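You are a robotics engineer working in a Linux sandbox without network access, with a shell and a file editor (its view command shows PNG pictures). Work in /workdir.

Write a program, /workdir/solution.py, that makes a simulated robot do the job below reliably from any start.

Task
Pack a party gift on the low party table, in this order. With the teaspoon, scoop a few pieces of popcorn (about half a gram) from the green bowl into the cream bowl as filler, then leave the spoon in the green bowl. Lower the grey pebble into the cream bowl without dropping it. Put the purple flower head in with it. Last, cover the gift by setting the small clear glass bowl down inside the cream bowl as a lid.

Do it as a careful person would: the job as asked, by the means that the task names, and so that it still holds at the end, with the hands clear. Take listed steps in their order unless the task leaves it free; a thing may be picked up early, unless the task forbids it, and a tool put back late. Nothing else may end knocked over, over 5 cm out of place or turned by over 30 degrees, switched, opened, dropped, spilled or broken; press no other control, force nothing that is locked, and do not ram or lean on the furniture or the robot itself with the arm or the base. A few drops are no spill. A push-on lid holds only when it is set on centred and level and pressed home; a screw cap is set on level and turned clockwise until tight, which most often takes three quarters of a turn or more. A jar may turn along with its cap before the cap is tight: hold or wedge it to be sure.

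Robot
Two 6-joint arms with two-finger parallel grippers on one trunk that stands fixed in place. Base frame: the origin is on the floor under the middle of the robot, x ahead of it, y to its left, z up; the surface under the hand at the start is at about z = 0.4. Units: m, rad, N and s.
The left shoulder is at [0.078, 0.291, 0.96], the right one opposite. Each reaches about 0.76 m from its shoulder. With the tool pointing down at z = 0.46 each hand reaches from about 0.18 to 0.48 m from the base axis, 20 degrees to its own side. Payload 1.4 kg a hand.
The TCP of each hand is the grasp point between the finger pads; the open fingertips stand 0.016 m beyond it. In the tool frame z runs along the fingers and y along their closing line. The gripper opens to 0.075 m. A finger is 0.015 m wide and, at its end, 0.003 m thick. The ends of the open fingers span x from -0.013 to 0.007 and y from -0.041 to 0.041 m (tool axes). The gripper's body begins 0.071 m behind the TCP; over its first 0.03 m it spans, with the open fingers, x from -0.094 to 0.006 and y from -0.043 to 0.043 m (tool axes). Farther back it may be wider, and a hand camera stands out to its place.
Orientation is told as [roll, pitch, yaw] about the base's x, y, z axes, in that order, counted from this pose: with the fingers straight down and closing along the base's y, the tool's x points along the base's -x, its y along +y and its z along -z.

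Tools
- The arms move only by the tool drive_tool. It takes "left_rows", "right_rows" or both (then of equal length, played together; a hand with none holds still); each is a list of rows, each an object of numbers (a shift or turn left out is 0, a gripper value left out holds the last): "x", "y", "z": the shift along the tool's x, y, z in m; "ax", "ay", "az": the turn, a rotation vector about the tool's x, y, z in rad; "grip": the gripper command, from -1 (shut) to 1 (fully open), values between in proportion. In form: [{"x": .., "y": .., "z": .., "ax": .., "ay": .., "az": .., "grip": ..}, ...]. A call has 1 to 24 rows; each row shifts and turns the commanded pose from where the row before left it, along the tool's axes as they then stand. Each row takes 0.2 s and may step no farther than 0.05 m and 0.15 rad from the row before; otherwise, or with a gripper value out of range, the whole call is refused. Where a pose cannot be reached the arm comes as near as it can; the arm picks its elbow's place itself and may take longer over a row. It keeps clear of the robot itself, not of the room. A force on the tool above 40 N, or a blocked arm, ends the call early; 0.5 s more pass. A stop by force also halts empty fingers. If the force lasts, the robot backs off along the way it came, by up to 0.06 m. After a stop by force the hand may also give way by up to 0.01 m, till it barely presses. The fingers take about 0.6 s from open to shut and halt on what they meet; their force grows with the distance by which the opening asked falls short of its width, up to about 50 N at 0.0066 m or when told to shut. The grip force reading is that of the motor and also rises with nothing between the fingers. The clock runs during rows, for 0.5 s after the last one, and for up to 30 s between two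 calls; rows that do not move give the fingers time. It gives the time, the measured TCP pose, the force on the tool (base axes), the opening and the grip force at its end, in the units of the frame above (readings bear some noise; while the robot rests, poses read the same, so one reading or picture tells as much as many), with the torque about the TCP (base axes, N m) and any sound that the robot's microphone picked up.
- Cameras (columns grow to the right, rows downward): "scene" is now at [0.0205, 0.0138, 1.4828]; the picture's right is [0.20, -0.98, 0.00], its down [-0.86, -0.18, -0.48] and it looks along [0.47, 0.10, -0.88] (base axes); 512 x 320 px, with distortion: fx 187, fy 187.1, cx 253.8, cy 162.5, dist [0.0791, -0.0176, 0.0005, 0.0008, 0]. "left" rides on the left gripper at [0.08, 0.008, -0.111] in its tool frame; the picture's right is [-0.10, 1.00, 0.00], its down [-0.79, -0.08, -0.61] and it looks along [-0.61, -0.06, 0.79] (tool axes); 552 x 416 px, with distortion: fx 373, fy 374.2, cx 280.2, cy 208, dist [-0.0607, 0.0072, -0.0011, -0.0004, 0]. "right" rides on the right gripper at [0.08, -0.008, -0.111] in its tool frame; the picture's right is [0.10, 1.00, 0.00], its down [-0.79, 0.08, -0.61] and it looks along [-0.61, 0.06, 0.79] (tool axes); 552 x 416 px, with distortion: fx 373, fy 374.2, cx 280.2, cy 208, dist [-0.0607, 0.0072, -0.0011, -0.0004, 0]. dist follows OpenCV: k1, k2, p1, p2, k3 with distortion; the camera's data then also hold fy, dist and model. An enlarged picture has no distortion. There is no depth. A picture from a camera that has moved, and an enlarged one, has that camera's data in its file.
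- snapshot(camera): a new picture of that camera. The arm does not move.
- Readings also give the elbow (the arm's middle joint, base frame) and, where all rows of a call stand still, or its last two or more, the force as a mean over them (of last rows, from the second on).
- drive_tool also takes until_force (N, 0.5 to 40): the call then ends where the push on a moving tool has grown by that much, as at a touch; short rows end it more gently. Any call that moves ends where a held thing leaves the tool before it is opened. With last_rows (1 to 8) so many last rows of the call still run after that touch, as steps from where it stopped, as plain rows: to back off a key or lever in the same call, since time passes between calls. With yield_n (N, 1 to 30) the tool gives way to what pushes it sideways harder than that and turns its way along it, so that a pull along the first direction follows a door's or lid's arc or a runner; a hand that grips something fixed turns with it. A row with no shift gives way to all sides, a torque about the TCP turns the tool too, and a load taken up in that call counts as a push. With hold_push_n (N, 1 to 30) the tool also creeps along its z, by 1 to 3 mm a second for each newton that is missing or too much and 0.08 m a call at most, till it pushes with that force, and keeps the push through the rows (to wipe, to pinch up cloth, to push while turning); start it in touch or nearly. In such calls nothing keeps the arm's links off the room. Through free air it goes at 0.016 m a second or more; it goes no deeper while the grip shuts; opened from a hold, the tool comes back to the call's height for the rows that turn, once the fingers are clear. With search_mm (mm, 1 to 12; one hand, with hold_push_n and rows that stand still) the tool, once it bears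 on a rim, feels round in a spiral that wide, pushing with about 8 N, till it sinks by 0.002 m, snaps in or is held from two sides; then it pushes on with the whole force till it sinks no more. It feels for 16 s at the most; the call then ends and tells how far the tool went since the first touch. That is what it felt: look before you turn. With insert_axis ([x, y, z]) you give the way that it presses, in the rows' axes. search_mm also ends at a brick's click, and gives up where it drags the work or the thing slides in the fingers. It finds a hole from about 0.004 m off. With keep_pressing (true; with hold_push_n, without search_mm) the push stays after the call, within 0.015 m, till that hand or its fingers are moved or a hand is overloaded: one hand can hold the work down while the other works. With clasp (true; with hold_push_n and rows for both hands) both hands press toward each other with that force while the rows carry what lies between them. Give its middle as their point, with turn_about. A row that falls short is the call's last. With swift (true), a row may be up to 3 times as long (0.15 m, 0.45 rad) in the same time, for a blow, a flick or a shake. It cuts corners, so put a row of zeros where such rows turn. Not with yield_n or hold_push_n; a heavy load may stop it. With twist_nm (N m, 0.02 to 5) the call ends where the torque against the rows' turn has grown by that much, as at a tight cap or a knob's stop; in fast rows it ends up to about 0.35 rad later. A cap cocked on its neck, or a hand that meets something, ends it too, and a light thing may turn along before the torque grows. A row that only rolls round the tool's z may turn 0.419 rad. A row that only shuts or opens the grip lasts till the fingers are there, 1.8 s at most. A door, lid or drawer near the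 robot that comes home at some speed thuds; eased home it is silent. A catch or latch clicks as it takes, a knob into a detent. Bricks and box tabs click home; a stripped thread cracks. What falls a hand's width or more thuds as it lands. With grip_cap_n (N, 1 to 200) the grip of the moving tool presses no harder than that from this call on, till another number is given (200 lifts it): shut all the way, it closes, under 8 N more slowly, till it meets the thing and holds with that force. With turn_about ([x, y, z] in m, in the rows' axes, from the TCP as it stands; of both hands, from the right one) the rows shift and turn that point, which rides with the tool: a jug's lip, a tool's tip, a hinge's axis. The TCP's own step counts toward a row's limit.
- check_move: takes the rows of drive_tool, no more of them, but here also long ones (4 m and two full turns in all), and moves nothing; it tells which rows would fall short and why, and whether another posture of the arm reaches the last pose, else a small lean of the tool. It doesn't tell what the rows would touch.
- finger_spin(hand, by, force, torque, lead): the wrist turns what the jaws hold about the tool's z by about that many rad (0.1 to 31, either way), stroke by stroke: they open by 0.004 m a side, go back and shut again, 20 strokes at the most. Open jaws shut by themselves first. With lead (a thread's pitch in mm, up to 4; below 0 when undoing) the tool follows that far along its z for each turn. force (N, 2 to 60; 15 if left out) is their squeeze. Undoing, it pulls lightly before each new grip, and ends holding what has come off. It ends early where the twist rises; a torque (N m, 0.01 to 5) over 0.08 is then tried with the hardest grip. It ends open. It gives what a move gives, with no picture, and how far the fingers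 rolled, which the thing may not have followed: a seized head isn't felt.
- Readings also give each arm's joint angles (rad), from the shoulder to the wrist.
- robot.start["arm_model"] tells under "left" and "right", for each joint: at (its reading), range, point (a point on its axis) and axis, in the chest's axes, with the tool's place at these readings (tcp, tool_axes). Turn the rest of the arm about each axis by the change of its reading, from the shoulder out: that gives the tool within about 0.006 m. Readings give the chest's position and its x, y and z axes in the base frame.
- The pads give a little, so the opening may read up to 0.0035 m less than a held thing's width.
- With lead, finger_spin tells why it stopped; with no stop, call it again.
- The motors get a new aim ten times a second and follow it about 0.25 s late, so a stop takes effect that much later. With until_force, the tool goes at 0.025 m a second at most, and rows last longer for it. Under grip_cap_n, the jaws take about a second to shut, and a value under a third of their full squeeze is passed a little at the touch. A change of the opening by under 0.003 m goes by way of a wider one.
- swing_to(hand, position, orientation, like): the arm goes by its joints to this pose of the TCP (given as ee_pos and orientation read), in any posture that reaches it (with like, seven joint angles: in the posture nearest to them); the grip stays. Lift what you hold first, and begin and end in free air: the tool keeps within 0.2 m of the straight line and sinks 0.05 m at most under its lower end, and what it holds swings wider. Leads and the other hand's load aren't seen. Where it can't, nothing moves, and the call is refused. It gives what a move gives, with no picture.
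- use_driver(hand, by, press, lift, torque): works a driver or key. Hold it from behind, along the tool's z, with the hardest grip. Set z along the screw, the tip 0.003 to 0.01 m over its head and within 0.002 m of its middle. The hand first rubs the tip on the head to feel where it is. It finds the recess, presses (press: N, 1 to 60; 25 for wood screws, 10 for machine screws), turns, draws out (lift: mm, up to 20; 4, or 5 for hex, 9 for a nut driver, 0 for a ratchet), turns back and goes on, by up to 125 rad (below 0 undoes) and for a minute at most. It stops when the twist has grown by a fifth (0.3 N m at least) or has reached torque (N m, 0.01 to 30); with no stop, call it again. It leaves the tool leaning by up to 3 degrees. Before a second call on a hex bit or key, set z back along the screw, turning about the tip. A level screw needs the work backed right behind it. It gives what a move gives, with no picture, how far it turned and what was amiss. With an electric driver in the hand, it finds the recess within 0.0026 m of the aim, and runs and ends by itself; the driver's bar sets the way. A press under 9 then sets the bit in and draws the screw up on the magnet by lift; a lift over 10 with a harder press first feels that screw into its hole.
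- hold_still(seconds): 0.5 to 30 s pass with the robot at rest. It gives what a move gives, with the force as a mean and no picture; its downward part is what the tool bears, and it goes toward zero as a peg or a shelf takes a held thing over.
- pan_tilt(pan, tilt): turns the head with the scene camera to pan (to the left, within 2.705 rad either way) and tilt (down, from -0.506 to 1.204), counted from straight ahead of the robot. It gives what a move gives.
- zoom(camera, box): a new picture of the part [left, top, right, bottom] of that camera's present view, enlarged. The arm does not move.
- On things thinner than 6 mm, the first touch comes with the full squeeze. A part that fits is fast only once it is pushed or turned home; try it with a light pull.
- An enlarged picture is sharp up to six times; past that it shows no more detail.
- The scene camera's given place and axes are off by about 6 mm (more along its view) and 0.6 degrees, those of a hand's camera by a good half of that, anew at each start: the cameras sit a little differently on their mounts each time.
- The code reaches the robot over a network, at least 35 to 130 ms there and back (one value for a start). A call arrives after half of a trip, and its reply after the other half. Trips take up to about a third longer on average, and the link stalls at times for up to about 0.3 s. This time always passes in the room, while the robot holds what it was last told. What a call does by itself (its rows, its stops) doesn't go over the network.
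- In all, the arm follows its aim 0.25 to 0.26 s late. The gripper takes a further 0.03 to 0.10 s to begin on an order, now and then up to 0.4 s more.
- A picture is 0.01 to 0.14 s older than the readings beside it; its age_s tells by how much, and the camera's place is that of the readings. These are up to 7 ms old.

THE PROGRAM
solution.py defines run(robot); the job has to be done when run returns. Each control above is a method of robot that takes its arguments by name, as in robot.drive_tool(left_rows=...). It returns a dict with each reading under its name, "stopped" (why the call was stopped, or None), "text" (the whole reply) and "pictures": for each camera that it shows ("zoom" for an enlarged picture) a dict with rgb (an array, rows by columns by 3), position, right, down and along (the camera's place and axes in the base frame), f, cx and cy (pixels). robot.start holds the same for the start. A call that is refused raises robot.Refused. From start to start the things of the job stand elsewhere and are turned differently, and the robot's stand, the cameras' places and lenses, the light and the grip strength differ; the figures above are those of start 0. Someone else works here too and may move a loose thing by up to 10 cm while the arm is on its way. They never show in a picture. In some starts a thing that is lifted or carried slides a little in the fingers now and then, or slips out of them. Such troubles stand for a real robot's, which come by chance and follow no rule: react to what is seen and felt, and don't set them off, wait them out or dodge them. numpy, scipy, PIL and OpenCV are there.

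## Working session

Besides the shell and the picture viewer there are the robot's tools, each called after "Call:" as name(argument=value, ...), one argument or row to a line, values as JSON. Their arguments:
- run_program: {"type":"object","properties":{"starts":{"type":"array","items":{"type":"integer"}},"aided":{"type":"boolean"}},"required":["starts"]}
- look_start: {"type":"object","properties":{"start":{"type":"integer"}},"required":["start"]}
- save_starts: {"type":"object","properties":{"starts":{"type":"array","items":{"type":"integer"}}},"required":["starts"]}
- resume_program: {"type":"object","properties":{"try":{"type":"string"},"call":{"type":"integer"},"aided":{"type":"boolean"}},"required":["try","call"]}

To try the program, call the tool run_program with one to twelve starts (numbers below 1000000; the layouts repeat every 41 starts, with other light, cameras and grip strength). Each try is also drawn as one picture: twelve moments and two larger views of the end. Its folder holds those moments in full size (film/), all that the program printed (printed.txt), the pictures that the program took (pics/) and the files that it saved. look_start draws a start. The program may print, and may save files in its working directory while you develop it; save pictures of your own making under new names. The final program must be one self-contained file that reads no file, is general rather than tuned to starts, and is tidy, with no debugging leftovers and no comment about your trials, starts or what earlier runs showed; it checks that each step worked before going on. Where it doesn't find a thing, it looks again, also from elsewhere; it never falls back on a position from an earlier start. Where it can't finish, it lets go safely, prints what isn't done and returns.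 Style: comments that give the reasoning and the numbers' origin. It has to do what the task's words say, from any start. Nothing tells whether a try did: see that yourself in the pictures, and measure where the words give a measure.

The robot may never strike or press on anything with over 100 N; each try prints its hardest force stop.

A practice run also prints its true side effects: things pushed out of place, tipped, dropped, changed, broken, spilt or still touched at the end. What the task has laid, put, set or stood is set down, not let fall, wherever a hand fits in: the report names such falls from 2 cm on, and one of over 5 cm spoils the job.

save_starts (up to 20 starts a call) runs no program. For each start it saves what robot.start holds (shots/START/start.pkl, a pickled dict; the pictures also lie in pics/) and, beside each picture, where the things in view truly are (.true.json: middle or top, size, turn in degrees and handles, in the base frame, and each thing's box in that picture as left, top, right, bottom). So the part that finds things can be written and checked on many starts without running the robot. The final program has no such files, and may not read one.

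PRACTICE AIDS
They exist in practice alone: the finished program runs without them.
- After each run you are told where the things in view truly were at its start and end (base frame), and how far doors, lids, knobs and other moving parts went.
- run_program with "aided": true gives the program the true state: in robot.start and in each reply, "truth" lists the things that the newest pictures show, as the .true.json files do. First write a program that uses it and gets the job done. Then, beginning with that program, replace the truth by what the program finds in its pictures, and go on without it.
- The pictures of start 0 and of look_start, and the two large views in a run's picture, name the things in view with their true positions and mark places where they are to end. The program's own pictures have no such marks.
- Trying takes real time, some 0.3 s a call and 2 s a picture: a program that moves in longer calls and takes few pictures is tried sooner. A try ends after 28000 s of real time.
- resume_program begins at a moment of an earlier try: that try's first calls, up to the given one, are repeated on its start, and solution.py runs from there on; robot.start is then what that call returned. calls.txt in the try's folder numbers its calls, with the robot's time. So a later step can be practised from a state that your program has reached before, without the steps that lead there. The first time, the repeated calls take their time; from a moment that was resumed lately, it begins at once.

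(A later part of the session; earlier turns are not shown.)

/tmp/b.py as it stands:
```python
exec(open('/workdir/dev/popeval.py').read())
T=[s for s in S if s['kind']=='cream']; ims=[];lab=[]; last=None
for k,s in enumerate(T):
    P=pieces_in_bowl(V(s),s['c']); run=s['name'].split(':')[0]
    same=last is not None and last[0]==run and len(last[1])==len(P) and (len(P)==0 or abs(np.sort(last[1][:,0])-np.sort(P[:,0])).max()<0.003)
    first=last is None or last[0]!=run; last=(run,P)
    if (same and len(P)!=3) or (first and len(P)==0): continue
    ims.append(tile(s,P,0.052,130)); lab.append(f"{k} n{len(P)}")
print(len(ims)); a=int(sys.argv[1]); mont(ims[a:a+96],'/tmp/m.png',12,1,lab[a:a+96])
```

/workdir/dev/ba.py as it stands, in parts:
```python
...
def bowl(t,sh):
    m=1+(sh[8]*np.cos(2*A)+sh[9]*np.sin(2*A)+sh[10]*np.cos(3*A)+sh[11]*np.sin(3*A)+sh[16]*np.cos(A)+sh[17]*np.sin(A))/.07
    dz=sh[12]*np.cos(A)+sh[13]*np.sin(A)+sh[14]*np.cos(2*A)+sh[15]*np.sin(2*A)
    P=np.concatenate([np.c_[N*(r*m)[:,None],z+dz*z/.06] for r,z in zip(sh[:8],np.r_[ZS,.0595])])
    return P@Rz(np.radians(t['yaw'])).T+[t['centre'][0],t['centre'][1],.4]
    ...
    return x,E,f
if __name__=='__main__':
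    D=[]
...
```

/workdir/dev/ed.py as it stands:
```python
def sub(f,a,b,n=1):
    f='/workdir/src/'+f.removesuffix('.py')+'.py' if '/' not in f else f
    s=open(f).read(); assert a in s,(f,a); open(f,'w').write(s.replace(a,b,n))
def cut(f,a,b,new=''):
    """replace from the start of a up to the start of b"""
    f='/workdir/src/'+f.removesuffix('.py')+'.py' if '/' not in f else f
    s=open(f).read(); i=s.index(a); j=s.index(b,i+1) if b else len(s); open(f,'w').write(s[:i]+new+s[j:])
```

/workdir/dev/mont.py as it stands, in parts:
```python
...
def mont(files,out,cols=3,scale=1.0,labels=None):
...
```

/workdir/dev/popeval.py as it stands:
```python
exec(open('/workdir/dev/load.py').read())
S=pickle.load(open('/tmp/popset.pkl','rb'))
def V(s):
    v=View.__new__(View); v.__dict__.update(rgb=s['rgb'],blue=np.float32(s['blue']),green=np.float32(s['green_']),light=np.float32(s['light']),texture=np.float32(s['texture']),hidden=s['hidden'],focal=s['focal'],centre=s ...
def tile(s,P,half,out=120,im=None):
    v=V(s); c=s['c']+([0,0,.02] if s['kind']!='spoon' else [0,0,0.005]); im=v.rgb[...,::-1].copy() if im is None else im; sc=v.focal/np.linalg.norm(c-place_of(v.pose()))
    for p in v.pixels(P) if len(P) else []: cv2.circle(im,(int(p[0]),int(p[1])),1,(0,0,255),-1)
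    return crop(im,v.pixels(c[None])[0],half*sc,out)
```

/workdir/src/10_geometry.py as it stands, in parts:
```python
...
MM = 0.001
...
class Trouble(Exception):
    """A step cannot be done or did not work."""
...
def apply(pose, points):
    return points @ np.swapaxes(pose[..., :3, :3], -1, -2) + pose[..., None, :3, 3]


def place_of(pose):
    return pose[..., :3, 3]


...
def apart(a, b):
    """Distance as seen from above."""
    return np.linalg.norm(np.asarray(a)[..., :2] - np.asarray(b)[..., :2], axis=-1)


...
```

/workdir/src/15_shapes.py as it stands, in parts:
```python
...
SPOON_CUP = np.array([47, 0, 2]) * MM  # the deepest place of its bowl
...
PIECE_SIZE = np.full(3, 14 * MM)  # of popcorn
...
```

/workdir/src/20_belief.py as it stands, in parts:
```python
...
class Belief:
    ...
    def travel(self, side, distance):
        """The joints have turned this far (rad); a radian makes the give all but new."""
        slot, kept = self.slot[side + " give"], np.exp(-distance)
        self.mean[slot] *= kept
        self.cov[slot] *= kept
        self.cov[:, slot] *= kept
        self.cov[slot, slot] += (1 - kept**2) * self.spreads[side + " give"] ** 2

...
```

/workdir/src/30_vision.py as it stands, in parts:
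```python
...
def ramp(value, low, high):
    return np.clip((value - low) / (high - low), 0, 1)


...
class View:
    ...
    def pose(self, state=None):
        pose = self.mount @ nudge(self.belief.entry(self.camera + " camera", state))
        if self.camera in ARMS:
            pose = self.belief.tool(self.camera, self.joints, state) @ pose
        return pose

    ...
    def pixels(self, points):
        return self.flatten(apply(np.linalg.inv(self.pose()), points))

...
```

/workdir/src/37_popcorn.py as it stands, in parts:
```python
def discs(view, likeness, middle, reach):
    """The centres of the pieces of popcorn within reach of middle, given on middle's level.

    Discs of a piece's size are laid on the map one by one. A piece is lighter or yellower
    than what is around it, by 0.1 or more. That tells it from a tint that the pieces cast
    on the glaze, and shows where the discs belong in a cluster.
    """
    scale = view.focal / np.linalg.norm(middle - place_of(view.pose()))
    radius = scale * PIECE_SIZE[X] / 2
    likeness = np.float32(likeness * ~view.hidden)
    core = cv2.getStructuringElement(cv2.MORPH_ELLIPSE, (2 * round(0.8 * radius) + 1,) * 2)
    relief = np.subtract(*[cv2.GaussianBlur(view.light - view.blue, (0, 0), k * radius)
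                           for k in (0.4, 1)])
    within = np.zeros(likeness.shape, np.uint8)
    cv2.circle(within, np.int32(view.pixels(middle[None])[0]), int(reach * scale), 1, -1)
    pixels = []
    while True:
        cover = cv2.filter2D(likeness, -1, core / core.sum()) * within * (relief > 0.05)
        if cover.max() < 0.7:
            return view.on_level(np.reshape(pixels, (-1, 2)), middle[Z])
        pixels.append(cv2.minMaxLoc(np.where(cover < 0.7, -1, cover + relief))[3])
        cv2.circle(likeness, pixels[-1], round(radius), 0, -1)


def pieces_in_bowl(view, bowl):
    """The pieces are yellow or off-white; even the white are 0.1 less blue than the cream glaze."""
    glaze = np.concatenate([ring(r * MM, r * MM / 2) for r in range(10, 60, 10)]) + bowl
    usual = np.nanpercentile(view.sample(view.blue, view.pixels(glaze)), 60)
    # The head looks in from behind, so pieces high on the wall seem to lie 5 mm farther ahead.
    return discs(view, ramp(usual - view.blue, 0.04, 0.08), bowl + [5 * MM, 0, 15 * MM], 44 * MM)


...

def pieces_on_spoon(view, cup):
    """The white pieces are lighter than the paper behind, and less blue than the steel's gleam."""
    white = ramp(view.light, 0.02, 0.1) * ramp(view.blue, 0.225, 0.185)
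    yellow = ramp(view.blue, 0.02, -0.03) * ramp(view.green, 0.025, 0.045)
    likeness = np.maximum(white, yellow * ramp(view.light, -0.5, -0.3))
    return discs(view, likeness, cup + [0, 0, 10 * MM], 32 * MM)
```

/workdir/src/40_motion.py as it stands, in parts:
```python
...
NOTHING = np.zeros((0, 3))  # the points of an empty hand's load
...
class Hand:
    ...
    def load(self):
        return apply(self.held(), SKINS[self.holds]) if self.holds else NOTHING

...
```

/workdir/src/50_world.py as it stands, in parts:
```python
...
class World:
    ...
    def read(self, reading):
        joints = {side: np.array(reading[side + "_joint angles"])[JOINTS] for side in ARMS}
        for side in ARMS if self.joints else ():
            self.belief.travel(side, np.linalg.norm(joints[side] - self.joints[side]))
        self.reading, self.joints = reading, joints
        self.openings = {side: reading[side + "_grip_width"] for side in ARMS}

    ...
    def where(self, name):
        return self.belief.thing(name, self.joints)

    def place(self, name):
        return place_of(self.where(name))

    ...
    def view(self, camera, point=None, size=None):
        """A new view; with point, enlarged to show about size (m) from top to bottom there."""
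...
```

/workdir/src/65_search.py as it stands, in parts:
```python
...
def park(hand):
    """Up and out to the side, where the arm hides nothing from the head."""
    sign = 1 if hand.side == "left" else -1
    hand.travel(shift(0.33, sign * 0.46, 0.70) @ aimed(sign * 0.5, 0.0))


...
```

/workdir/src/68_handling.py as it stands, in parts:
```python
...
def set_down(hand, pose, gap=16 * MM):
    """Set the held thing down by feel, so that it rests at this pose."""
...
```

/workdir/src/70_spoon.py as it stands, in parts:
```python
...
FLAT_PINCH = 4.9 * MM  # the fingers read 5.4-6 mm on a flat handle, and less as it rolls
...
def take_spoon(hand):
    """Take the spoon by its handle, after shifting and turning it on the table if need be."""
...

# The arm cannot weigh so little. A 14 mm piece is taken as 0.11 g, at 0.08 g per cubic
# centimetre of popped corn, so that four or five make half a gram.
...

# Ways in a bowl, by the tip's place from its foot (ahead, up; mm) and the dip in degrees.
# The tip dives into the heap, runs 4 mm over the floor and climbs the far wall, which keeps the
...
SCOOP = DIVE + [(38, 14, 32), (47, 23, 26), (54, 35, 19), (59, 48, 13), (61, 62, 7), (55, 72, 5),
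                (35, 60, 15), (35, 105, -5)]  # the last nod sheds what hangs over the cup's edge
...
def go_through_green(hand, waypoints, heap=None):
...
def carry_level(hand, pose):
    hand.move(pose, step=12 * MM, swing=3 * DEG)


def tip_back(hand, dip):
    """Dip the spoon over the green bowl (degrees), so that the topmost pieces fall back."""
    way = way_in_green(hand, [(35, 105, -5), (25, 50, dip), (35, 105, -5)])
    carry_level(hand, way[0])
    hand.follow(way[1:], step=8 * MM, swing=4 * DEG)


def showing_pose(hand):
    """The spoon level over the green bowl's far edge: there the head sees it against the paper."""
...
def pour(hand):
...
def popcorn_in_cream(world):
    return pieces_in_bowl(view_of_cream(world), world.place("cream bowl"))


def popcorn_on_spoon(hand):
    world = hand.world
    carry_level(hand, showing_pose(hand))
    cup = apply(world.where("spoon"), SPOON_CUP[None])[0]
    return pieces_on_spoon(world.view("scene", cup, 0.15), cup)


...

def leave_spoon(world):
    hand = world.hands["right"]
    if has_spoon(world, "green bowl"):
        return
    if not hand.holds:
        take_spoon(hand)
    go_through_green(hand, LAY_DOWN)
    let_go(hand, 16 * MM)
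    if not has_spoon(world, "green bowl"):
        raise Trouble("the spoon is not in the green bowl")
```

View /tmp/m1.png

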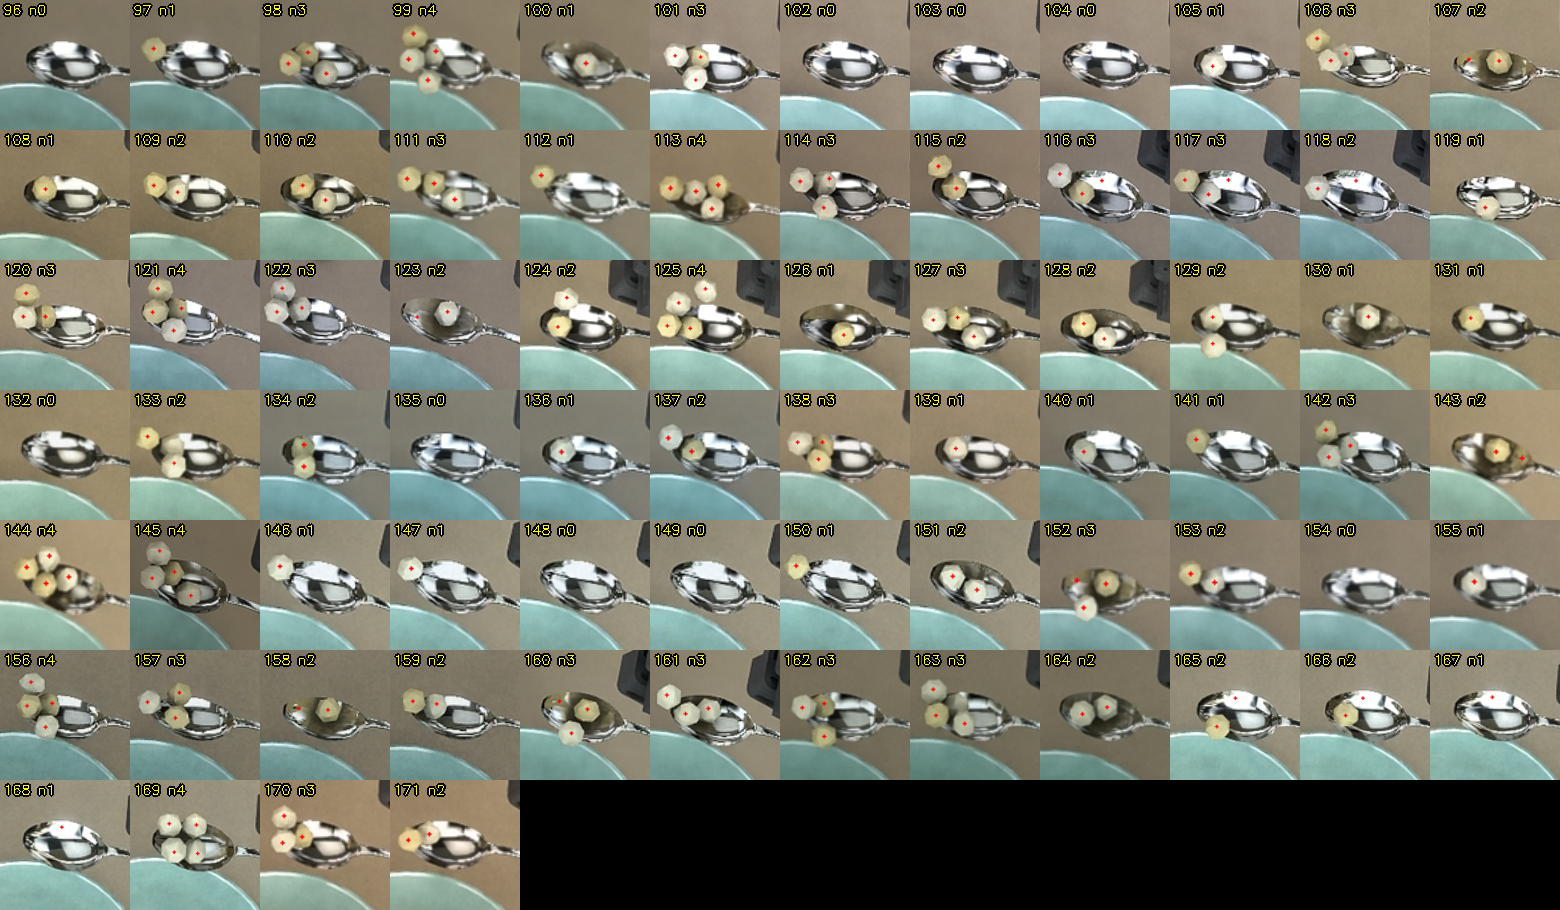

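View /tmp/m.png

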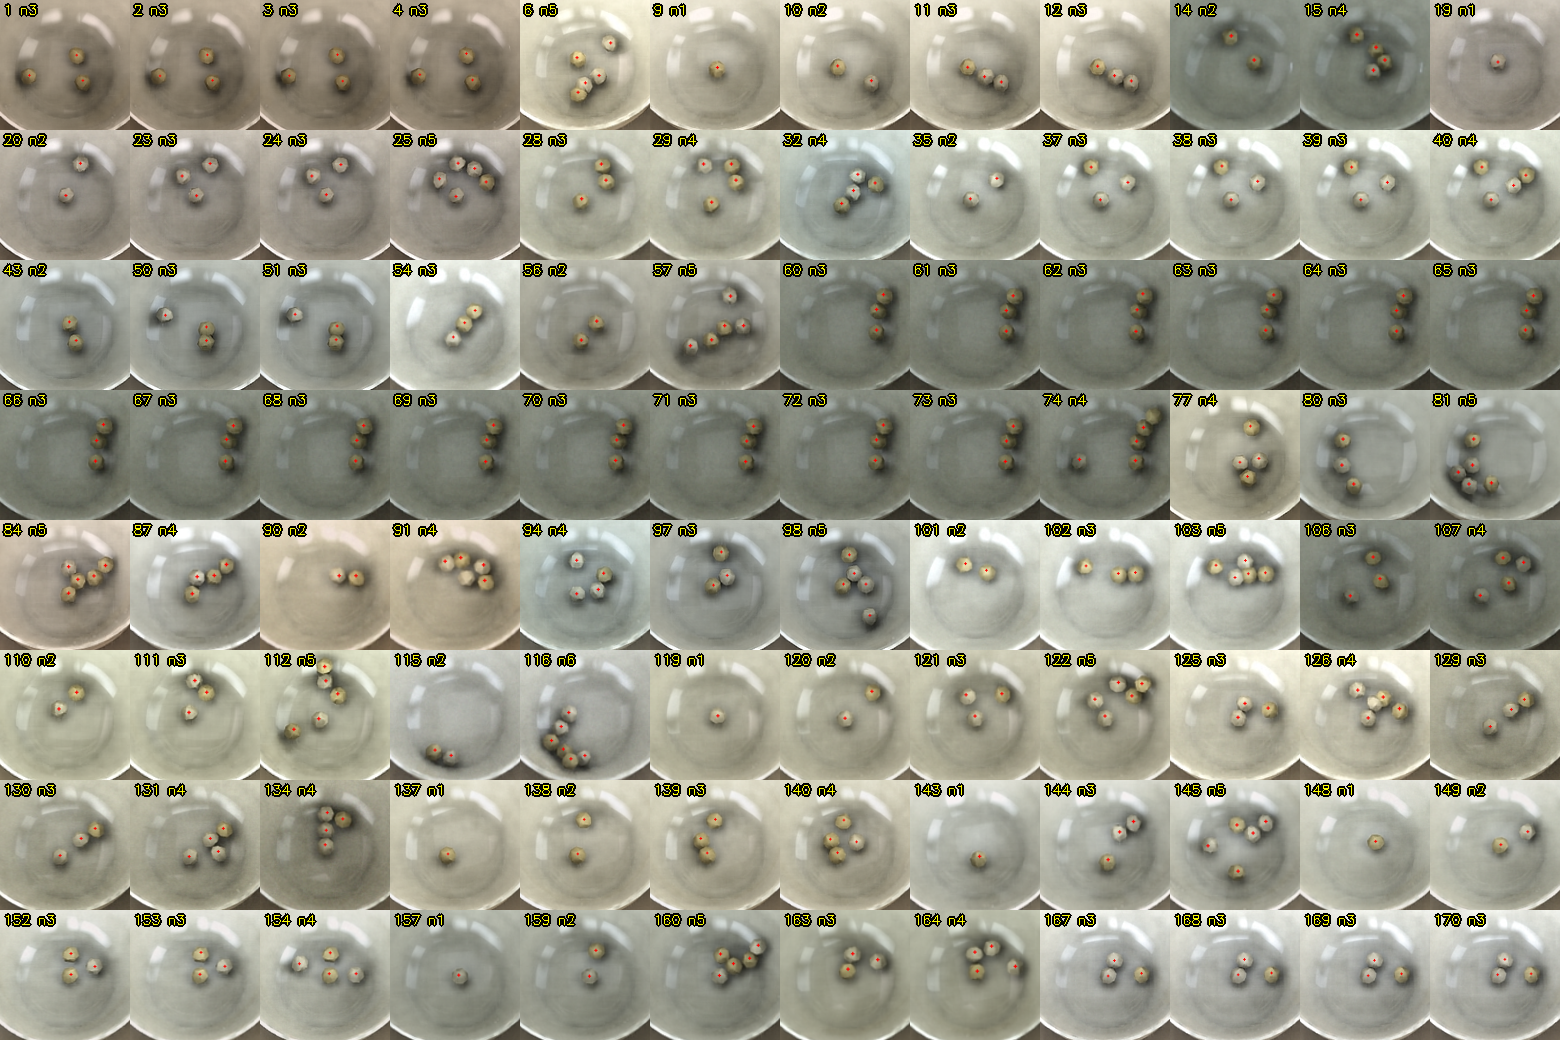

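```bash
cd /workdir; cat > /tmp/c.py <<'E'
exec(open('/workdir/dev/popeval.py').read())
T=[s for s in S if s['kind']=='spoon']
# false detections: tile -> approximate tile pixel
F={71:(46,50),85:(42,58),88:(94,68),107:(37,61),116:(62,50),117:(58,50),118:(56,50),123:(27,57),143:(92,68),152:(36,60),158:(35,58),160:(38,51),165:(65,48),166:(62,48),167:(62,47),168:(46,47)}
M={55:[(30,46),(45,66)],56:[(23,59)],133:[(43,58)],163:[(49,56)],42:[(42,66)],45:[(54,54)],47:[(40,63)],39:[(62,54)],43:[(41,58)]}
rows=[]
for k,s in enumerate(T):
    v=V(s); P=pieces_on_spoon(v,s['c']); px=v.pixels(P) if len(P) else np.zeros((0,2))
    c=s['c']+[0,0,0.005]; sc=v.focal/np.linalg.norm(c-place_of(v.pose())); mid=v.pixels(c[None])[0]
    to=lambda t:mid+(np.array(t)-65)/65*0.036*sc
    lab=['T']*len(px)
    if k in F: lab[np.linalg.norm(px-to(F[k]),axis=1).argmin()]='F'
    for t in M.get(k,[]): px=np.r_[px,[to(t)]]; lab.append('M')
    s['lab']=px[[l!='F' for l in lab]] if len(px) else px; r=sc*0.007
    yy,xx=np.indices(v.light.shape)
    for p,l in zip(px,lab):
        m=np.hypot(xx-p[0],yy-p[1])<0.65*r
        rows.append((l,k,v.light[m].mean(),v.blue[m].mean(),v.green[m].mean(),v.light[m].std(),v.blue[m].std(),v.texture[m].mean(),*v.rgb[m].mean(0),r))
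pickle.dump([s['lab'] for s in T],open('/workdir/dev/spoon_points.pkl','wb'))
A=np.array([r[2:] for r in rows if r[0]=='T']); np.set_printoptions(precision=3)
print('light blue green sdl sdb tex R G B r')
for nm,B in (('yellow',A[A[:,1]<0.03]),('white',A[A[:,1]>=0.03])):
    print(nm,len(B)); print(np.percentile(B,[0,2,10,50,90,98,100],axis=0))
for r in rows:
    if r[0]!='T': print(r[0],r[1],np.array(r[2:]))
E
python3 /tmp/c.py
```

```text
light blue green sdl sdb tex R G B r
yellow 155
[[  0.093  -0.114   0.032   0.021   0.006   0.018 117.258 113.517  82.528   7.378]
 [  0.166  -0.108   0.062   0.023   0.007   0.021 124.301 120.491  89.571   7.495]
 [  0.231  -0.1     0.065   0.035   0.01    0.028 140.151 136.413  99.711   7.907]
 [  0.355  -0.081   0.075   0.061   0.017   0.044 192.546 183.696 137.157   8.431]
 [  0.428  -0.044   0.082   0.129   0.034   0.062 227.058 216.256 165.325   9.945]
 [  0.475  -0.011   0.085   0.172   0.07    0.075 245.218 239.782 194.233  10.499]
 [  0.513   0.014   0.09    0.203   0.111   0.087 250.306 246.314 200.934  10.795]]
white 176
[[  0.236   0.064  -0.02    0.017   0.004   0.02  122.691 124.206 107.742   7.378]
 [  0.291   0.096  -0.019   0.024   0.005   0.024 134.464 135.804 118.593   7.491]
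 [  0.353   0.11    0.      0.03    0.006   0.029 151.242 152.598 133.175   7.94 ]
 [  0.448   0.121   0.012   0.053   0.011   0.041 206.676 204.537 180.626   8.766]
 [  0.508   0.153   0.018   0.097   0.024   0.065 234.63  230.833 210.945   9.962]
 [  0.534   0.18    0.022   0.13    0.04    0.075 250.573 248.315 231.159  10.412]
 [  0.557   0.188   0.03    0.192   0.089   0.084 253.198 253.306 248.496  10.791]]
M 39 [  0.268   0.11    0.016   0.13    0.02    0.073 124.108 125.043 109.183   8.298]
M 42 [  0.368   0.132   0.011   0.132   0.027   0.056 136.473 138.376 122.57    8.299]
M 43 [-0.124  0.077  0.027  0.362  0.048  0.113 86.903 87.29  74.538  8.298]
M 45 [  0.168   0.095   0.018   0.214   0.014   0.102 115.857 115.989 100.473   8.307]
M 47 [  0.238   0.097   0.016   0.098   0.013   0.068 120.758 120.934 104.681   8.291]
M 55 [  0.427   0.203  -0.019   0.061   0.034   0.046 232.177 216.38  193.418   7.765]
M 55 [  0.426   0.186  -0.013   0.048   0.036   0.037 232.098 215.683 189.768   7.765]
M 56 [  0.456   0.24   -0.034   0.036   0.029   0.043 237.65  222.15  205.4     7.763]
F 71 [ -0.144  -0.111   0.055   0.078   0.065   0.032 134.798 121.517  88.      8.134]
F 85 [ -0.01    0.013   0.025   0.281   0.128   0.107 152.326 146.191 128.236   8.042]
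F 88 [ -0.187  -0.131   0.077   0.12    0.039   0.062 127.653 118.364  86.413   9.437]
F 107 [  0.053  -0.045   0.05    0.172   0.149   0.076 159.257 149.394 116.982   9.176]
F 116 [  0.655   0.176  -0.002   0.126   0.016   0.051 241.    242.215 242.669   9.602]
F 117 [  0.633   0.176   0.001   0.164   0.017   0.054 236.421 238.116 238.174   9.585]
F 118 [  0.638   0.175  -0.001   0.144   0.014   0.053 237.876 239.256 239.471   9.585]
F 123 [  0.245   0.143   0.008   0.198   0.057   0.075 160.165 160.653 157.579   9.579]
M 133 [  0.276   0.138   0.004   0.138   0.022   0.034 192.389 186.847 154.595   9.985]
F 143 [ -0.138  -0.13    0.079   0.116   0.03    0.059 146.642 132.136  89.765   7.824]
F 152 [  0.083  -0.022   0.044   0.182   0.119   0.053 147.449 140.928 116.333   7.392]
F 158 [  0.17   -0.006   0.049   0.246   0.139   0.083 145.017 144.347 120.744   9.541]
F 160 [  0.017  -0.066   0.055   0.139   0.101   0.059 142.595 137.76  107.43    9.474]
M 163 [  0.168   0.098   0.022   0.184   0.022   0.045 133.772 135.728 114.658   9.224]
F 165 [  0.473   0.194  -0.047   0.058   0.011   0.03  249.781 250.146 248.964  10.219]
F 166 [  0.484   0.195  -0.048   0.042   0.009   0.03  251.445 251.745 250.971  10.181]
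F 167 [  0.471   0.192  -0.049   0.087   0.016   0.029 248.328 248.248 247.153  10.206]
F 168 [  0.472   0.192  -0.048   0.081   0.015   0.027 248.453 248.431 247.387  10.222]
```

```bash
cd /workdir; cat > /tmp/d.py <<'E'
exec(open('/workdir/dev/popeval.py').read())
T=[s for s in S if s['kind']=='spoon']; L=pickle.load(open('/workdir/dev/spoon_points.pkl','rb'))
ks=[32,55,56,71,85,107,116,118,123,133,158,163,165,166,167,169,17,35,51,58,86,106,121,156]
ims=[];lab=[]
for k in ks:
    s=T[k]; v=V(s); ims+= [tile(s,[],0.03,190)]; lab+=[str(k)]
mont(ims,'/tmp/m.png',8,1,lab)
E
python3 /tmp/d.py
```

```text
(no output)
```

View /tmp/m.png

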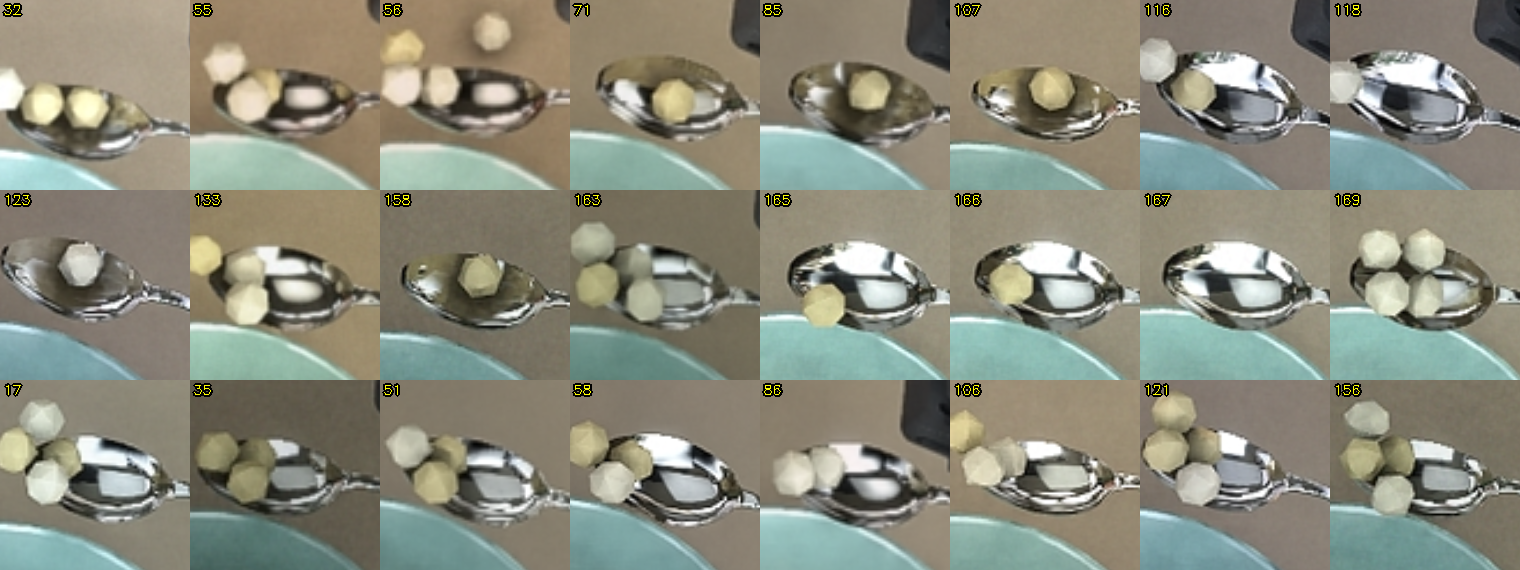

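```bash
cd /workdir; cat > /tmp/e.py <<'E'
exec(open('/workdir/dev/popeval.py').read())
T=[s for s in S if s['kind']=='spoon']; L=pickle.load(open('/workdir/dev/spoon_points.pkl','rb'))
VS=[V(s) for s in T]
def discs2(view, kinds, middle, reach, least=0.7, rel=0.05, cr=0.8, er=1.0):
    scale = view.focal / np.linalg.norm(middle - place_of(view.pose()))
    radius = scale * PIECE_SIZE[X] / 2
    kinds = np.float32(np.dstack(kinds) * ~view.hidden[..., None])
    core = cv2.getStructuringElement(cv2.MORPH_ELLIPSE, (2 * round(cr * radius) + 1,) * 2)
    relief = np.subtract(*[cv2.GaussianBlur(view.light - view.blue, (0, 0), k * radius) for k in (0.4, 1)])
    within = np.zeros(relief.shape, np.uint8)
    cv2.circle(within, np.int32(view.pixels(middle[None])[0]), int(reach * scale), 1, -1)
    pixels = []; covers=[]
    while True:
        cover = np.atleast_3d(cv2.filter2D(kinds, -1, core / core.sum())).max(-1) * within * (relief > rel)
        if cover.max() < least: return np.reshape(pixels, (-1, 2)), covers
        pixels.append(cv2.minMaxLoc(np.where(cover < least, -1, cover + relief))[3]); covers.append(cover[pixels[-1][::-1]])
        cv2.circle(kinds, pixels[-1], round(er*radius), 0, -1)
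def det(v,s,yl=0.0,wl=0.06,bm=0.205,gl=0.62,clip=0.93,**k):
    b=v.light-v.green+v.blue/2; R=v.rgb[...,0]
    white = ramp(v.light, wl-0.04, wl+0.04) * np.maximum(ramp(v.blue, bm+0.02, bm-0.02), R>clip*R.max())*ramp(b,gl+0.02,gl-0.02)*ramp(v.blue,-0.02,0.03)
    yellow = ramp(v.blue, 0.05, 0.0) * ramp(v.green, 0.025, 0.045)* ramp(v.light, yl-0.05, yl+0.05)
    return discs2(v,[white,yellow],s['c']+[0,0,0.01],0.032,**k)
def ev(verbose=False,**k):
    over=[];under=[]
    for i,(s,v) in enumerate(zip(T,VS)):
        P,c=det(v,s,**k); n=len(L[i])
        if len(P)>n: over.append(i)
        if len(P)<n and n<=4: under.append(i)
    print(k,'over',over,'under',under)
if __name__=='__main__':
    ev()
    for k in (dict(least=0.6),dict(least=0.55),dict(least=0.6,yl=-0.1),dict(least=0.6,yl=0.08),dict(least=0.6,wl=0.0),dict(least=0.6,wl=0.12),dict(least=0.6,gl=0.58),dict(least=0.6,gl=0.66),dict(least=0.6,rel=-1),dict(least=0.6,rel=0.0),dict(least=0.6,bm=0.18),dict(least=0.6,clip=2),dict(least=0.6,cr=0.9),dict(least=0.55,cr=0.9,rel=-1)): ev(**k)
E
python3 /tmp/e.py
```

```text
{} over [] under [5, 8, 17, 35, 50, 51, 55, 56, 58, 72, 75, 77, 99, 109, 121, 124, 133, 138, 145, 156, 163, 170]
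{'least': 0.6} over [123] under [17, 35, 55, 56, 58, 109, 121, 138, 156]
{'least': 0.55} over [39, 61, 123] under [17, 35, 55, 109, 121, 138, 156]
{'least': 0.6, 'yl': -0.1} over [107, 123] under [17, 35, 55, 56, 109, 121, 138]
{'least': 0.6, 'yl': 0.08} over [123] under [5, 17, 35, 50, 51, 55, 56, 58, 77, 109, 121, 138, 145, 156]
{'least': 0.6, 'wl': 0.0} over [2, 3, 4, 30, 31, 39, 54, 61, 65, 66, 67, 116, 117, 118, 122, 123, 143, 144, 146, 149, 151, 160, 161] under [17, 35, 55, 56, 58, 109, 138, 156]
{'least': 0.6, 'wl': 0.12} over [] under [17, 35, 55, 56, 58, 109, 121, 138, 156, 163]
{'least': 0.6, 'gl': 0.58} over [123] under [8, 17, 35, 44, 55, 56, 58, 101, 109, 121, 124, 133, 138, 152, 156]
{'least': 0.6, 'gl': 0.66} over [90, 91, 93, 94, 123, 165, 166, 167, 168] under [17, 35, 55, 58, 121, 138, 156]
{'least': 0.6, 'rel': -1} over [123] under [17, 35, 55, 56, 58, 109, 121, 138, 156]
{'least': 0.6, 'rel': 0.0} over [123] under [17, 35, 55, 56, 58, 109, 121, 138, 156]
{'least': 0.6, 'bm': 0.18} over [] under [17, 35, 55, 56, 58, 109, 121, 138, 156]
{'least': 0.6, 'clip': 2} over [123] under [17, 35, 55, 56, 58, 109, 121, 138, 156]
{'least': 0.6, 'cr': 0.9} over [] under [5, 17, 35, 50, 51, 55, 56, 58, 77, 99, 109, 121, 138, 145, 156, 163, 170]
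{'least': 0.55, 'cr': 0.9, 'rel': -1} over [39, 61, 123] under [5, 17, 35, 50, 51, 55, 56, 58, 77, 99, 109, 121, 138, 156, 170]/tmp/e.py:20: RuntimeWarning: overflow encountered in scalar multiply
  white = ramp(v.light, wl-0.04, wl+0.04) * np.maximum(ramp(v.blue, bm+0.02, bm-0.02), R>clip*R.max())*ramp(b,gl+0.02,gl-0.02)*ramp(v.blue,-0.02,0.03)
```

```bash
cd /workdir; cat > /tmp/f.py <<'E'
__name__='x'; exec(open('/tmp/e.py').read())
def det(v,s,yl=-0.4,wl=0.06,bm=0.205,gl=0.61,clip=2,gate=0.12,sd=9,**k):
    b=v.light-v.green+v.blue/2; R=np.float32(v.rgb[...,0])
    white = ramp(v.light, wl-0.04, wl+0.04) * np.maximum(ramp(v.blue, bm+0.02, bm-0.02), R>clip*R.max())
    yellow = ramp(v.blue, 0.02, -0.03) * ramp(v.green, 0.025, 0.045)* ramp(v.light, yl-0.1, yl+0.1)
    scale = v.focal / np.linalg.norm(s['c'] - place_of(v.pose())); radius = scale * PIECE_SIZE[X] / 2
    like=np.float32(np.maximum(white,yellow)*~v.hidden)
    core = cv2.getStructuringElement(cv2.MORPH_ELLIPSE, (2 * round(0.8 * radius) + 1,) * 2)
    relief = np.subtract(*[cv2.GaussianBlur(v.light - v.blue, (0, 0), q * radius) for q in (0.4, 1)])
    within = np.zeros(relief.shape, np.uint8); cv2.circle(within, np.int32(v.pixels((s['c']+[0,0,0.01])[None])[0]), int(0.032 * scale), 1, -1)
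    G=lambda m:cv2.GaussianBlur(np.float32(m),(0,0),0.35*radius)
    pixels=[];st=[]; least=k.get('least',0.7)
    while True:
        cover = cv2.filter2D(like, -1, core / core.sum()) * within * (relief > 0.05)
        if cover.max() < least: break
        p=cv2.minMaxLoc(np.where(cover < least, -1, cover + relief))[3]; cv2.circle(like, p, round(radius), 0, -1); q=p[::-1]
        st.append((p,G(v.light)[q],G(b)[q],np.sqrt(G(v.blue**2)[q]-G(v.blue)[q]**2),cover[q],relief[q]))
        if st[-1][1]>gate and st[-1][2]<gl and st[-1][3]<sd: pixels.append(p)
    return pixels,st
for k in (dict(),dict(least=0.65),dict(least=0.6),dict(clip=0.93),dict(clip=0.96),dict(bm=0.24),dict(gl=0.59),dict(gate=0.16),dict(wl=0.0),dict(least=0.65,sd=0.11)): ev(**k)
A=[];B=[]
for i,(s,v) in enumerate(zip(T,VS)):
    for p,*x in det(v,s,least=0.65)[1]:
        (A if len(L[i]) and np.linalg.norm(L[i]-p,axis=1).min()<7 else B).append([i,*x])
print('light b sdb cover relief'); print(np.percentile(np.array(A)[:,1:],[0,1,5,50,95,99,100],axis=0)); print(np.array(B))
E
python3 /tmp/f.py
```

```text
{} over [123, 158, 165, 166, 167, 168] under [50, 51, 55, 56, 133, 138, 163]
{'least': 0.65} over [87, 88, 123, 135, 158, 165, 166, 167, 168] under [50, 51, 55, 56, 138, 163]
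{'least': 0.6} over [87, 88, 123, 135, 158, 165, 166, 167, 168] under [50, 51, 55, 56, 138]
{'clip': 0.93} over [74, 87, 88, 90, 91, 93, 94, 102, 103, 104, 105, 123, 158, 165] under [50, 51, 55, 58, 99, 138, 142, 163]
{'clip': 0.96} over [74, 87, 88, 91, 102, 103, 104, 105, 123, 158, 166] under [50, 51, 55, 58, 99, 138, 142, 163]
{'bm': 0.24} over [65, 66, 67, 72, 74, 87, 88, 90, 91, 93, 94, 102, 103, 104, 105, 106, 114, 115, 119, 120, 123, 135, 140, 141, 146, 147, 148, 149, 150, 158, 162, 165, 168] under [50, 55, 56, 58]
{'gl': 0.59} over [123, 158] under [50, 51, 55, 56, 109, 133, 138, 163]
{'gate': 0.16} over [123, 165, 166, 167, 168] under [50, 51, 55, 56, 133, 138, 156, 163]
{'wl': 0.0} over [52, 66, 87, 88, 108, 109, 121, 122, 123, 142, 155, 165, 166, 167, 168] under [50, 55, 56]
{'least': 0.65, 'sd': 0.11} over [87, 88, 123, 135, 165, 166, 167, 168] under [50, 51, 55, 56, 138, 163]
light b sdb cover relief
[[ 0.1  -0.03  0.01  0.67  0.12]
 [ 0.15  0.03  0.01  0.71  0.14]
 [ 0.22  0.11  0.02  0.8   0.17]
 [ 0.38  0.36  0.03  1.    0.31]
 [ 0.48  0.54  0.06  1.    0.44]
 [ 0.51  0.57  0.08  1.    0.49]
 [ 0.51  0.59  0.11  1.    0.6 ]]
[[ 71.    -0.14  -0.25   0.08   0.85   0.06]
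 [ 85.     0.    -0.01   0.12   0.73   0.13]
 [ 87.     0.44   0.56   0.05   0.66   0.28]
 [ 88.    -0.18  -0.32   0.06   0.76   0.07]
 [ 88.     0.13   0.17   0.1    0.68   0.15]
 [107.     0.05  -0.02   0.14   0.74   0.12]
 [116.     0.63   0.72   0.02   0.9    0.35]
 [117.     0.62   0.7    0.02   0.9    0.34]
 [118.     0.62   0.71   0.02   0.91   0.4 ]
 [123.     0.25   0.32   0.06   0.72   0.16]
 [135.     0.36   0.46   0.06   0.65   0.27]
 [140.     0.64   0.77   0.03   0.67   0.33]
 [141.     0.65   0.78   0.03   0.67   0.37]
 [143.    -0.13  -0.27   0.04   0.86   0.07]
 [152.     0.07   0.02   0.11   0.86   0.12]
 [158.     0.14   0.09   0.13   0.84   0.16]
 [160.    -0.01  -0.1    0.1    0.84   0.12]
 [165.     0.45   0.59   0.03   0.73   0.31]
 [166.     0.46   0.6    0.03   0.7    0.23]
 [167.     0.46   0.6    0.03   0.7    0.3 ]
 [168.     0.46   0.6    0.03   0.73   0.29]]
```

```bash
cd /workdir; cat > /tmp/g.py <<'E'
__name__='x'; exec(open('/tmp/e.py').read())
def det(v,s,yl=-0.4,wl=0.06,bm=0.205,gl=0.64,clip=2,gate=0.1,least=0.7,bc=0.28,yb=0.0,er=1.0,rw=1):
    b=v.light-v.green+v.blue/2; R=np.float32(v.rgb[...,0])
    bl=np.where(R>clip*R.max(),bc,bm)
    white = ramp(v.light, wl-0.04, wl+0.04) * ramp(v.blue-bl, 0.02, -0.02)*ramp(b,gl+0.02,gl-0.02)
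    yellow = ramp(v.blue, yb+0.02, yb-0.03) * ramp(v.green, 0.025, 0.045)* ramp(v.light, yl-0.1, yl+0.1)
    scale = v.focal / np.linalg.norm(s['c'] - place_of(v.pose())); radius = scale * PIECE_SIZE[X] / 2
    like=np.float32(np.maximum(white,yellow)*~v.hidden)
    core = cv2.getStructuringElement(cv2.MORPH_ELLIPSE, (2 * round(0.8 * radius) + 1,) * 2)
    relief = np.subtract(*[cv2.GaussianBlur(v.light - v.blue, (0, 0), q * radius) for q in (0.4, 1)])
    within = np.zeros(relief.shape, np.uint8); cv2.circle(within, np.int32(v.pixels((s['c']+[0,0,0.01])[None])[0]), int(0.032 * scale), 1, -1)
    ok=within*(relief>0.05)*(cv2.GaussianBlur(v.light,(0,0),0.35*radius)>gate)
    pixels=[]
    while True:
        cover = cv2.filter2D(like, -1, core / core.sum()) * ok
        if cover.max() < least: break
        p=cv2.minMaxLoc(np.where(cover < least, -1, cover + rw*relief))[3]; cv2.circle(like, p, round(er*radius), 0, -1); pixels.append(p)
    return pixels,0
for k in (dict(),dict(least=0.65),dict(least=0.6),dict(clip=0.9),dict(clip=0.9,bc=0.25),dict(clip=0.9,least=0.62),dict(gl=0.61),dict(gl=0.61,least=0.62),dict(gl=0.61,least=0.62,clip=0.9),dict(gate=0.14,least=0.62),dict(yl=-0.15,least=0.62),dict(yb=0.05),dict(yb=0.05,yl=-0.2),dict(er=0.9),dict(rw=0.3),dict(rw=3),dict(er=0.9,yl=-0.2,yb=0.05,gl=0.62)): ev(**k)
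print([ (i,T[i]['name']) for i in (55,56,87,90,102,116,135,165)])
E
python3 /tmp/g.py
```

```text
{} over [123, 152, 158] under [55, 56, 109, 124, 133, 163]
{'least': 0.65} over [88, 123, 152, 158] under [55, 56, 109, 163]
{'least': 0.6} over [88, 123, 152, 158, 160] under [55, 56, 109]
{'clip': 0.9} over [88, 123, 152, 158] under [55, 109, 124, 163]
{'clip': 0.9, 'bc': 0.25} over [88, 123, 152, 158] under [55, 56, 109, 124, 163]
{'clip': 0.9, 'least': 0.62} over [61, 88, 123, 152, 158] under [55, 109]
{'gl': 0.61} over [123, 152, 158] under [8, 17, 55, 56, 109, 124, 130, 133, 163]
{'gl': 0.61, 'least': 0.62} over [88, 123, 152, 158] under [8, 55, 56, 109, 124]
{'gl': 0.61, 'least': 0.62, 'clip': 0.9} over [61, 88, 123, 152, 158] under [8, 55, 56, 109, 124]
{'gate': 0.14, 'least': 0.62} over [123, 152, 158] under [50, 51, 55, 56, 109]
{'yl': -0.15, 'least': 0.62} over [123, 152, 158] under [55, 56, 109, 138]
{'yb': 0.05} over [123, 152, 158] under [55, 56, 109, 124, 133, 163]
{'yb': 0.05, 'yl': -0.2} over [152, 158] under [35, 55, 56, 109, 124, 133, 138, 163]
{'er': 0.9} over [123, 152, 158] under [55, 56, 109, 124, 163]
{'rw': 0.3} over [123, 152, 158] under [55, 56, 109, 124, 133, 163]
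{'rw': 3} over [123, 152, 158] under [55, 56, 109, 124, 163]
{'er': 0.9, 'yl': -0.2, 'yb': 0.05, 'gl': 0.62} over [152, 158] under [8, 55, 56, 109, 124, 163]
[(55, '26/18:33'), (56, '26/18:39'), (87, '27/27:41'), (90, '28/11:37'), (102, '28/31:24'), (116, '28/37:23'), (135, '30/123003:30'), (165, '30/779013:18')]
```

```bash
cd /workdir; sed -i '/^for k in/,$d' /tmp/g.py; cat >> /tmp/g.py <<'E'
for yl in (-0.15,-0.08,0.0):
  for gl,least,er in ((0.64,0.65,0.9),(0.66,0.65,0.9),(0.66,0.7,0.9),(0.66,0.65,1.0)): ev(gate=-9,yl=yl,gl=gl,least=least,er=er,clip=0.93,yb=0.05)
for gl,least,er in ((0.64,0.65,0.9),(0.66,0.65,0.9),(0.66,0.7,0.9),(0.68,0.7,0.9)): ev(gate=0.1,yl=-0.2,gl=gl,least=least,er=er,clip=0.93,yb=0.05)
E
python3 /tmp/g.py | sed "s/'clip': 0.93, 'yb': 0.05//"
```

```text
{'gate': -9, 'yl': -0.15, 'gl': 0.64, 'least': 0.65, 'er': 0.9, } over [39, 107, 123, 152, 158, 160] under [55, 109]
{'gate': -9, 'yl': -0.15, 'gl': 0.66, 'least': 0.65, 'er': 0.9, } over [39, 90, 91, 93, 94, 107, 123, 152, 158, 160, 165, 166, 167, 168] under [55, 109]
{'gate': -9, 'yl': -0.15, 'gl': 0.66, 'least': 0.7, 'er': 0.9, } over [90, 91, 93, 94, 107, 152, 158, 160, 165, 166, 167, 168] under [35, 55, 99, 109, 163]
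{'gate': -9, 'yl': -0.15, 'gl': 0.66, 'least': 0.65, 'er': 1.0, } over [90, 91, 93, 94, 107, 123, 152, 158, 160, 165, 166, 167, 168] under [35, 55, 109, 163]
{'gate': -9, 'yl': -0.08, 'gl': 0.64, 'least': 0.65, 'er': 0.9, } over [39, 123, 158] under [55, 109]
{'gate': -9, 'yl': -0.08, 'gl': 0.66, 'least': 0.65, 'er': 0.9, } over [39, 90, 91, 93, 94, 123, 158, 165, 166, 167, 168] under [55, 109]
{'gate': -9, 'yl': -0.08, 'gl': 0.66, 'least': 0.7, 'er': 0.9, } over [90, 91, 93, 94, 158, 165, 166, 167, 168] under [35, 55, 99, 109, 121, 138, 156, 163]
{'gate': -9, 'yl': -0.08, 'gl': 0.66, 'least': 0.65, 'er': 1.0, } over [90, 91, 93, 94, 123, 158, 165, 166, 167, 168] under [35, 55, 109, 138, 163]
{'gate': -9, 'yl': 0.0, 'gl': 0.64, 'least': 0.65, 'er': 0.9, } over [123] under [35, 50, 55, 109, 121, 138, 156]
{'gate': -9, 'yl': 0.0, 'gl': 0.66, 'least': 0.65, 'er': 0.9, } over [90, 91, 93, 94, 123, 165, 166, 167, 168] under [35, 50, 55, 109, 121, 138, 156]
{'gate': -9, 'yl': 0.0, 'gl': 0.66, 'least': 0.7, 'er': 0.9, } over [90, 91, 93, 94, 165, 166, 167, 168] under [17, 35, 50, 51, 55, 99, 109, 121, 138, 156, 163]
{'gate': -9, 'yl': 0.0, 'gl': 0.66, 'least': 0.65, 'er': 1.0, } over [90, 91, 93, 94, 123, 165, 166, 167, 168] under [17, 35, 50, 55, 109, 121, 138, 156, 163]
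{'gate': 0.1, 'yl': -0.2, 'gl': 0.64, 'least': 0.65, 'er': 0.9, } over [39, 123, 152, 158] under [55, 109]
{'gate': 0.1, 'yl': -0.2, 'gl': 0.66, 'least': 0.65, 'er': 0.9, } over [39, 90, 91, 93, 94, 123, 152, 158, 165, 166, 167, 168] under [55, 109]
{'gate': 0.1, 'yl': -0.2, 'gl': 0.66, 'least': 0.7, 'er': 0.9, } over [90, 91, 93, 94, 152, 158, 165, 166, 167, 168] under [55, 109, 163]
{'gate': 0.1, 'yl': -0.2, 'gl': 0.68, 'least': 0.7, 'er': 0.9, } over [87, 90, 91, 93, 94, 152, 158, 165, 166, 167, 168] under [55, 163]
```

```bash
cd /workdir; cp src/37_popcorn.py /tmp/old_popcorn.py; python3 - <<'E'
exec(open('dev/ed.py').read())
sub('37_popcorn','''        if cover.max() < 0.7:
''','''        if cover.max() < 0.65:  # a piece in a cluster may be hidden by a third
''')
sub('37_popcorn','np.where(cover < 0.7, -1','np.where(cover < 0.65, -1')
sub('37_popcorn','pixels[-1], round(radius), 0, -1)','pixels[-1], round(0.9 * radius), 0, -1)')
cut('37_popcorn','def pieces_on_spoon',None,'''def pieces_on_spoon(view, cup):
    """The pieces are lighter than the paper behind, and than their mirror images in the cup.

    The white ones are 0.12 blue, and up to 0.25 where the picture's red is at its limit.
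    The steel's gleam is bluer still, or brighter than they get in the blue channel (0.6).
    """
    red = view.rgb[..., 0]
    bluest = np.where(red > 0.93 * red.max(), 0.28, 0.205)
    white = (ramp(view.light, 0.02, 0.1) * ramp(view.blue - bluest, 0.02, -0.02)
             * ramp(view.light - view.green + view.blue / 2, 0.66, 0.62))
    yellow = (ramp(view.light, -0.18, 0.02) * ramp(view.blue, 0.07, 0.02)
              * ramp(view.green, 0.025, 0.045))
    return discs(view, np.maximum(white, yellow), cup + [0, 0, 10 * MM], 32 * MM)
''')
cut('70_spoon','# The arm cannot weigh','# Ways in a bowl','''# The arm cannot weigh so little, so the pieces are counted. A bowlful of 36 has 7 g,
# which is 0.19 g a piece: three come nearest to half a gram.
PIECES = 3

''')
cut('70_spoon','def popcorn_on_spoon','def leave_spoon','''def popcorn_on_spoon(hand, gleams=NOTHING):
    """The pieces' places from the cup. gleams are those that the empty spoon seems to have."""
    world = hand.world
    carry_level(hand, showing_pose(hand))
    cup = apply(world.where("spoon"), SPOON_CUP[None])[0]
    pieces = pieces_on_spoon(world.view("scene", cup, 0.15), cup) - cup
    return pieces[np.all(apart(pieces[:, None], gleams) > 5 * MM, axis=1)]


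def spoonful(hand, most, gleams):
    """Scoop, and tip back what is too much. Tells whether one to most pieces are on the spoon."""
    world = hand.world
    go_through_green(hand, SCOOP, world.view("scene", world.place("green bowl"), 0.2))
    count = len(popcorn_on_spoon(hand, gleams))
    for dip in (32, 41, 49):
        if count > most:
            tip_back(hand, dip)
            count = len(popcorn_on_spoon(hand, gleams))
    return 0 < count <= most


def scoop_popcorn(world):
    """Bring spoonfuls until the head counts enough pieces in the cream bowl."""
    hand = world.hands["right"]
    park(world.hands["left"])
    if not hand.holds:
        take_spoon(hand)
    hand.travel(showing_pose(hand))
    gleams = popcorn_on_spoon(hand)
    for _ in range(12):
        count = len(popcorn_in_cream(world))
        if count > PIECES:
            print(f"The cream bowl has {count} pieces of popcorn instead of {PIECES}.")
        if count >= PIECES:
            return
        if hand.opening < FLAT_PINCH:
            break
        if spoonful(hand, PIECES - count, gleams):
            pour(hand)
            carry_level(hand, showing_pose(hand))
    set_down(hand, hand.source)  # to be taken afresh
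    raise Trouble("the spoon does not bring enough popcorn")


''')
E
cat > /tmp/h.py <<'E'
exec(open('/workdir/dev/popeval.py').read())
T=[s for s in S if s['kind']=='spoon']; L=pickle.load(open('/workdir/dev/spoon_points.pkl','rb'))
print([(i,len(L[i]),n) for i,s in enumerate(T) if (n:=len(pieces_on_spoon(V(s),s['c'])))!=len(L[i])])
old=dict(globals()); exec(open('/tmp/old_popcorn.py').read(),old); ims=[];lab=[]
for kind in ('cream',):
  for k,s in enumerate([s for s in S if s['kind']==kind]):
    a=old['pieces_in_bowl'](V(s),s['c']); b=pieces_in_bowl(V(s),s['c'])
    if len(a)!=len(b): ims.append(tile(s,b,0.052,190)); lab.append(f"{k} {len(a)}->{len(b)}")
print(lab); mont(ims,'/tmp/m1.png',8,1,lab)
E
python3 /tmp/h.py; python3 /tmp/b.py 96
```

```text
[(39, 5, 6), (42, 5, 4), (43, 6, 5), (45, 6, 5), (55, 3, 2), (109, 2, 1), (123, 1, 2), (158, 1, 2)]
['74 4->5', '75 4->5', '91 4->5', '92 4->5', '126 4->5', '127 4->5', '195 3->4', '196 4->5', '197 4->5', '231 4->5', '256 3->4', '266 4->5']
154
```

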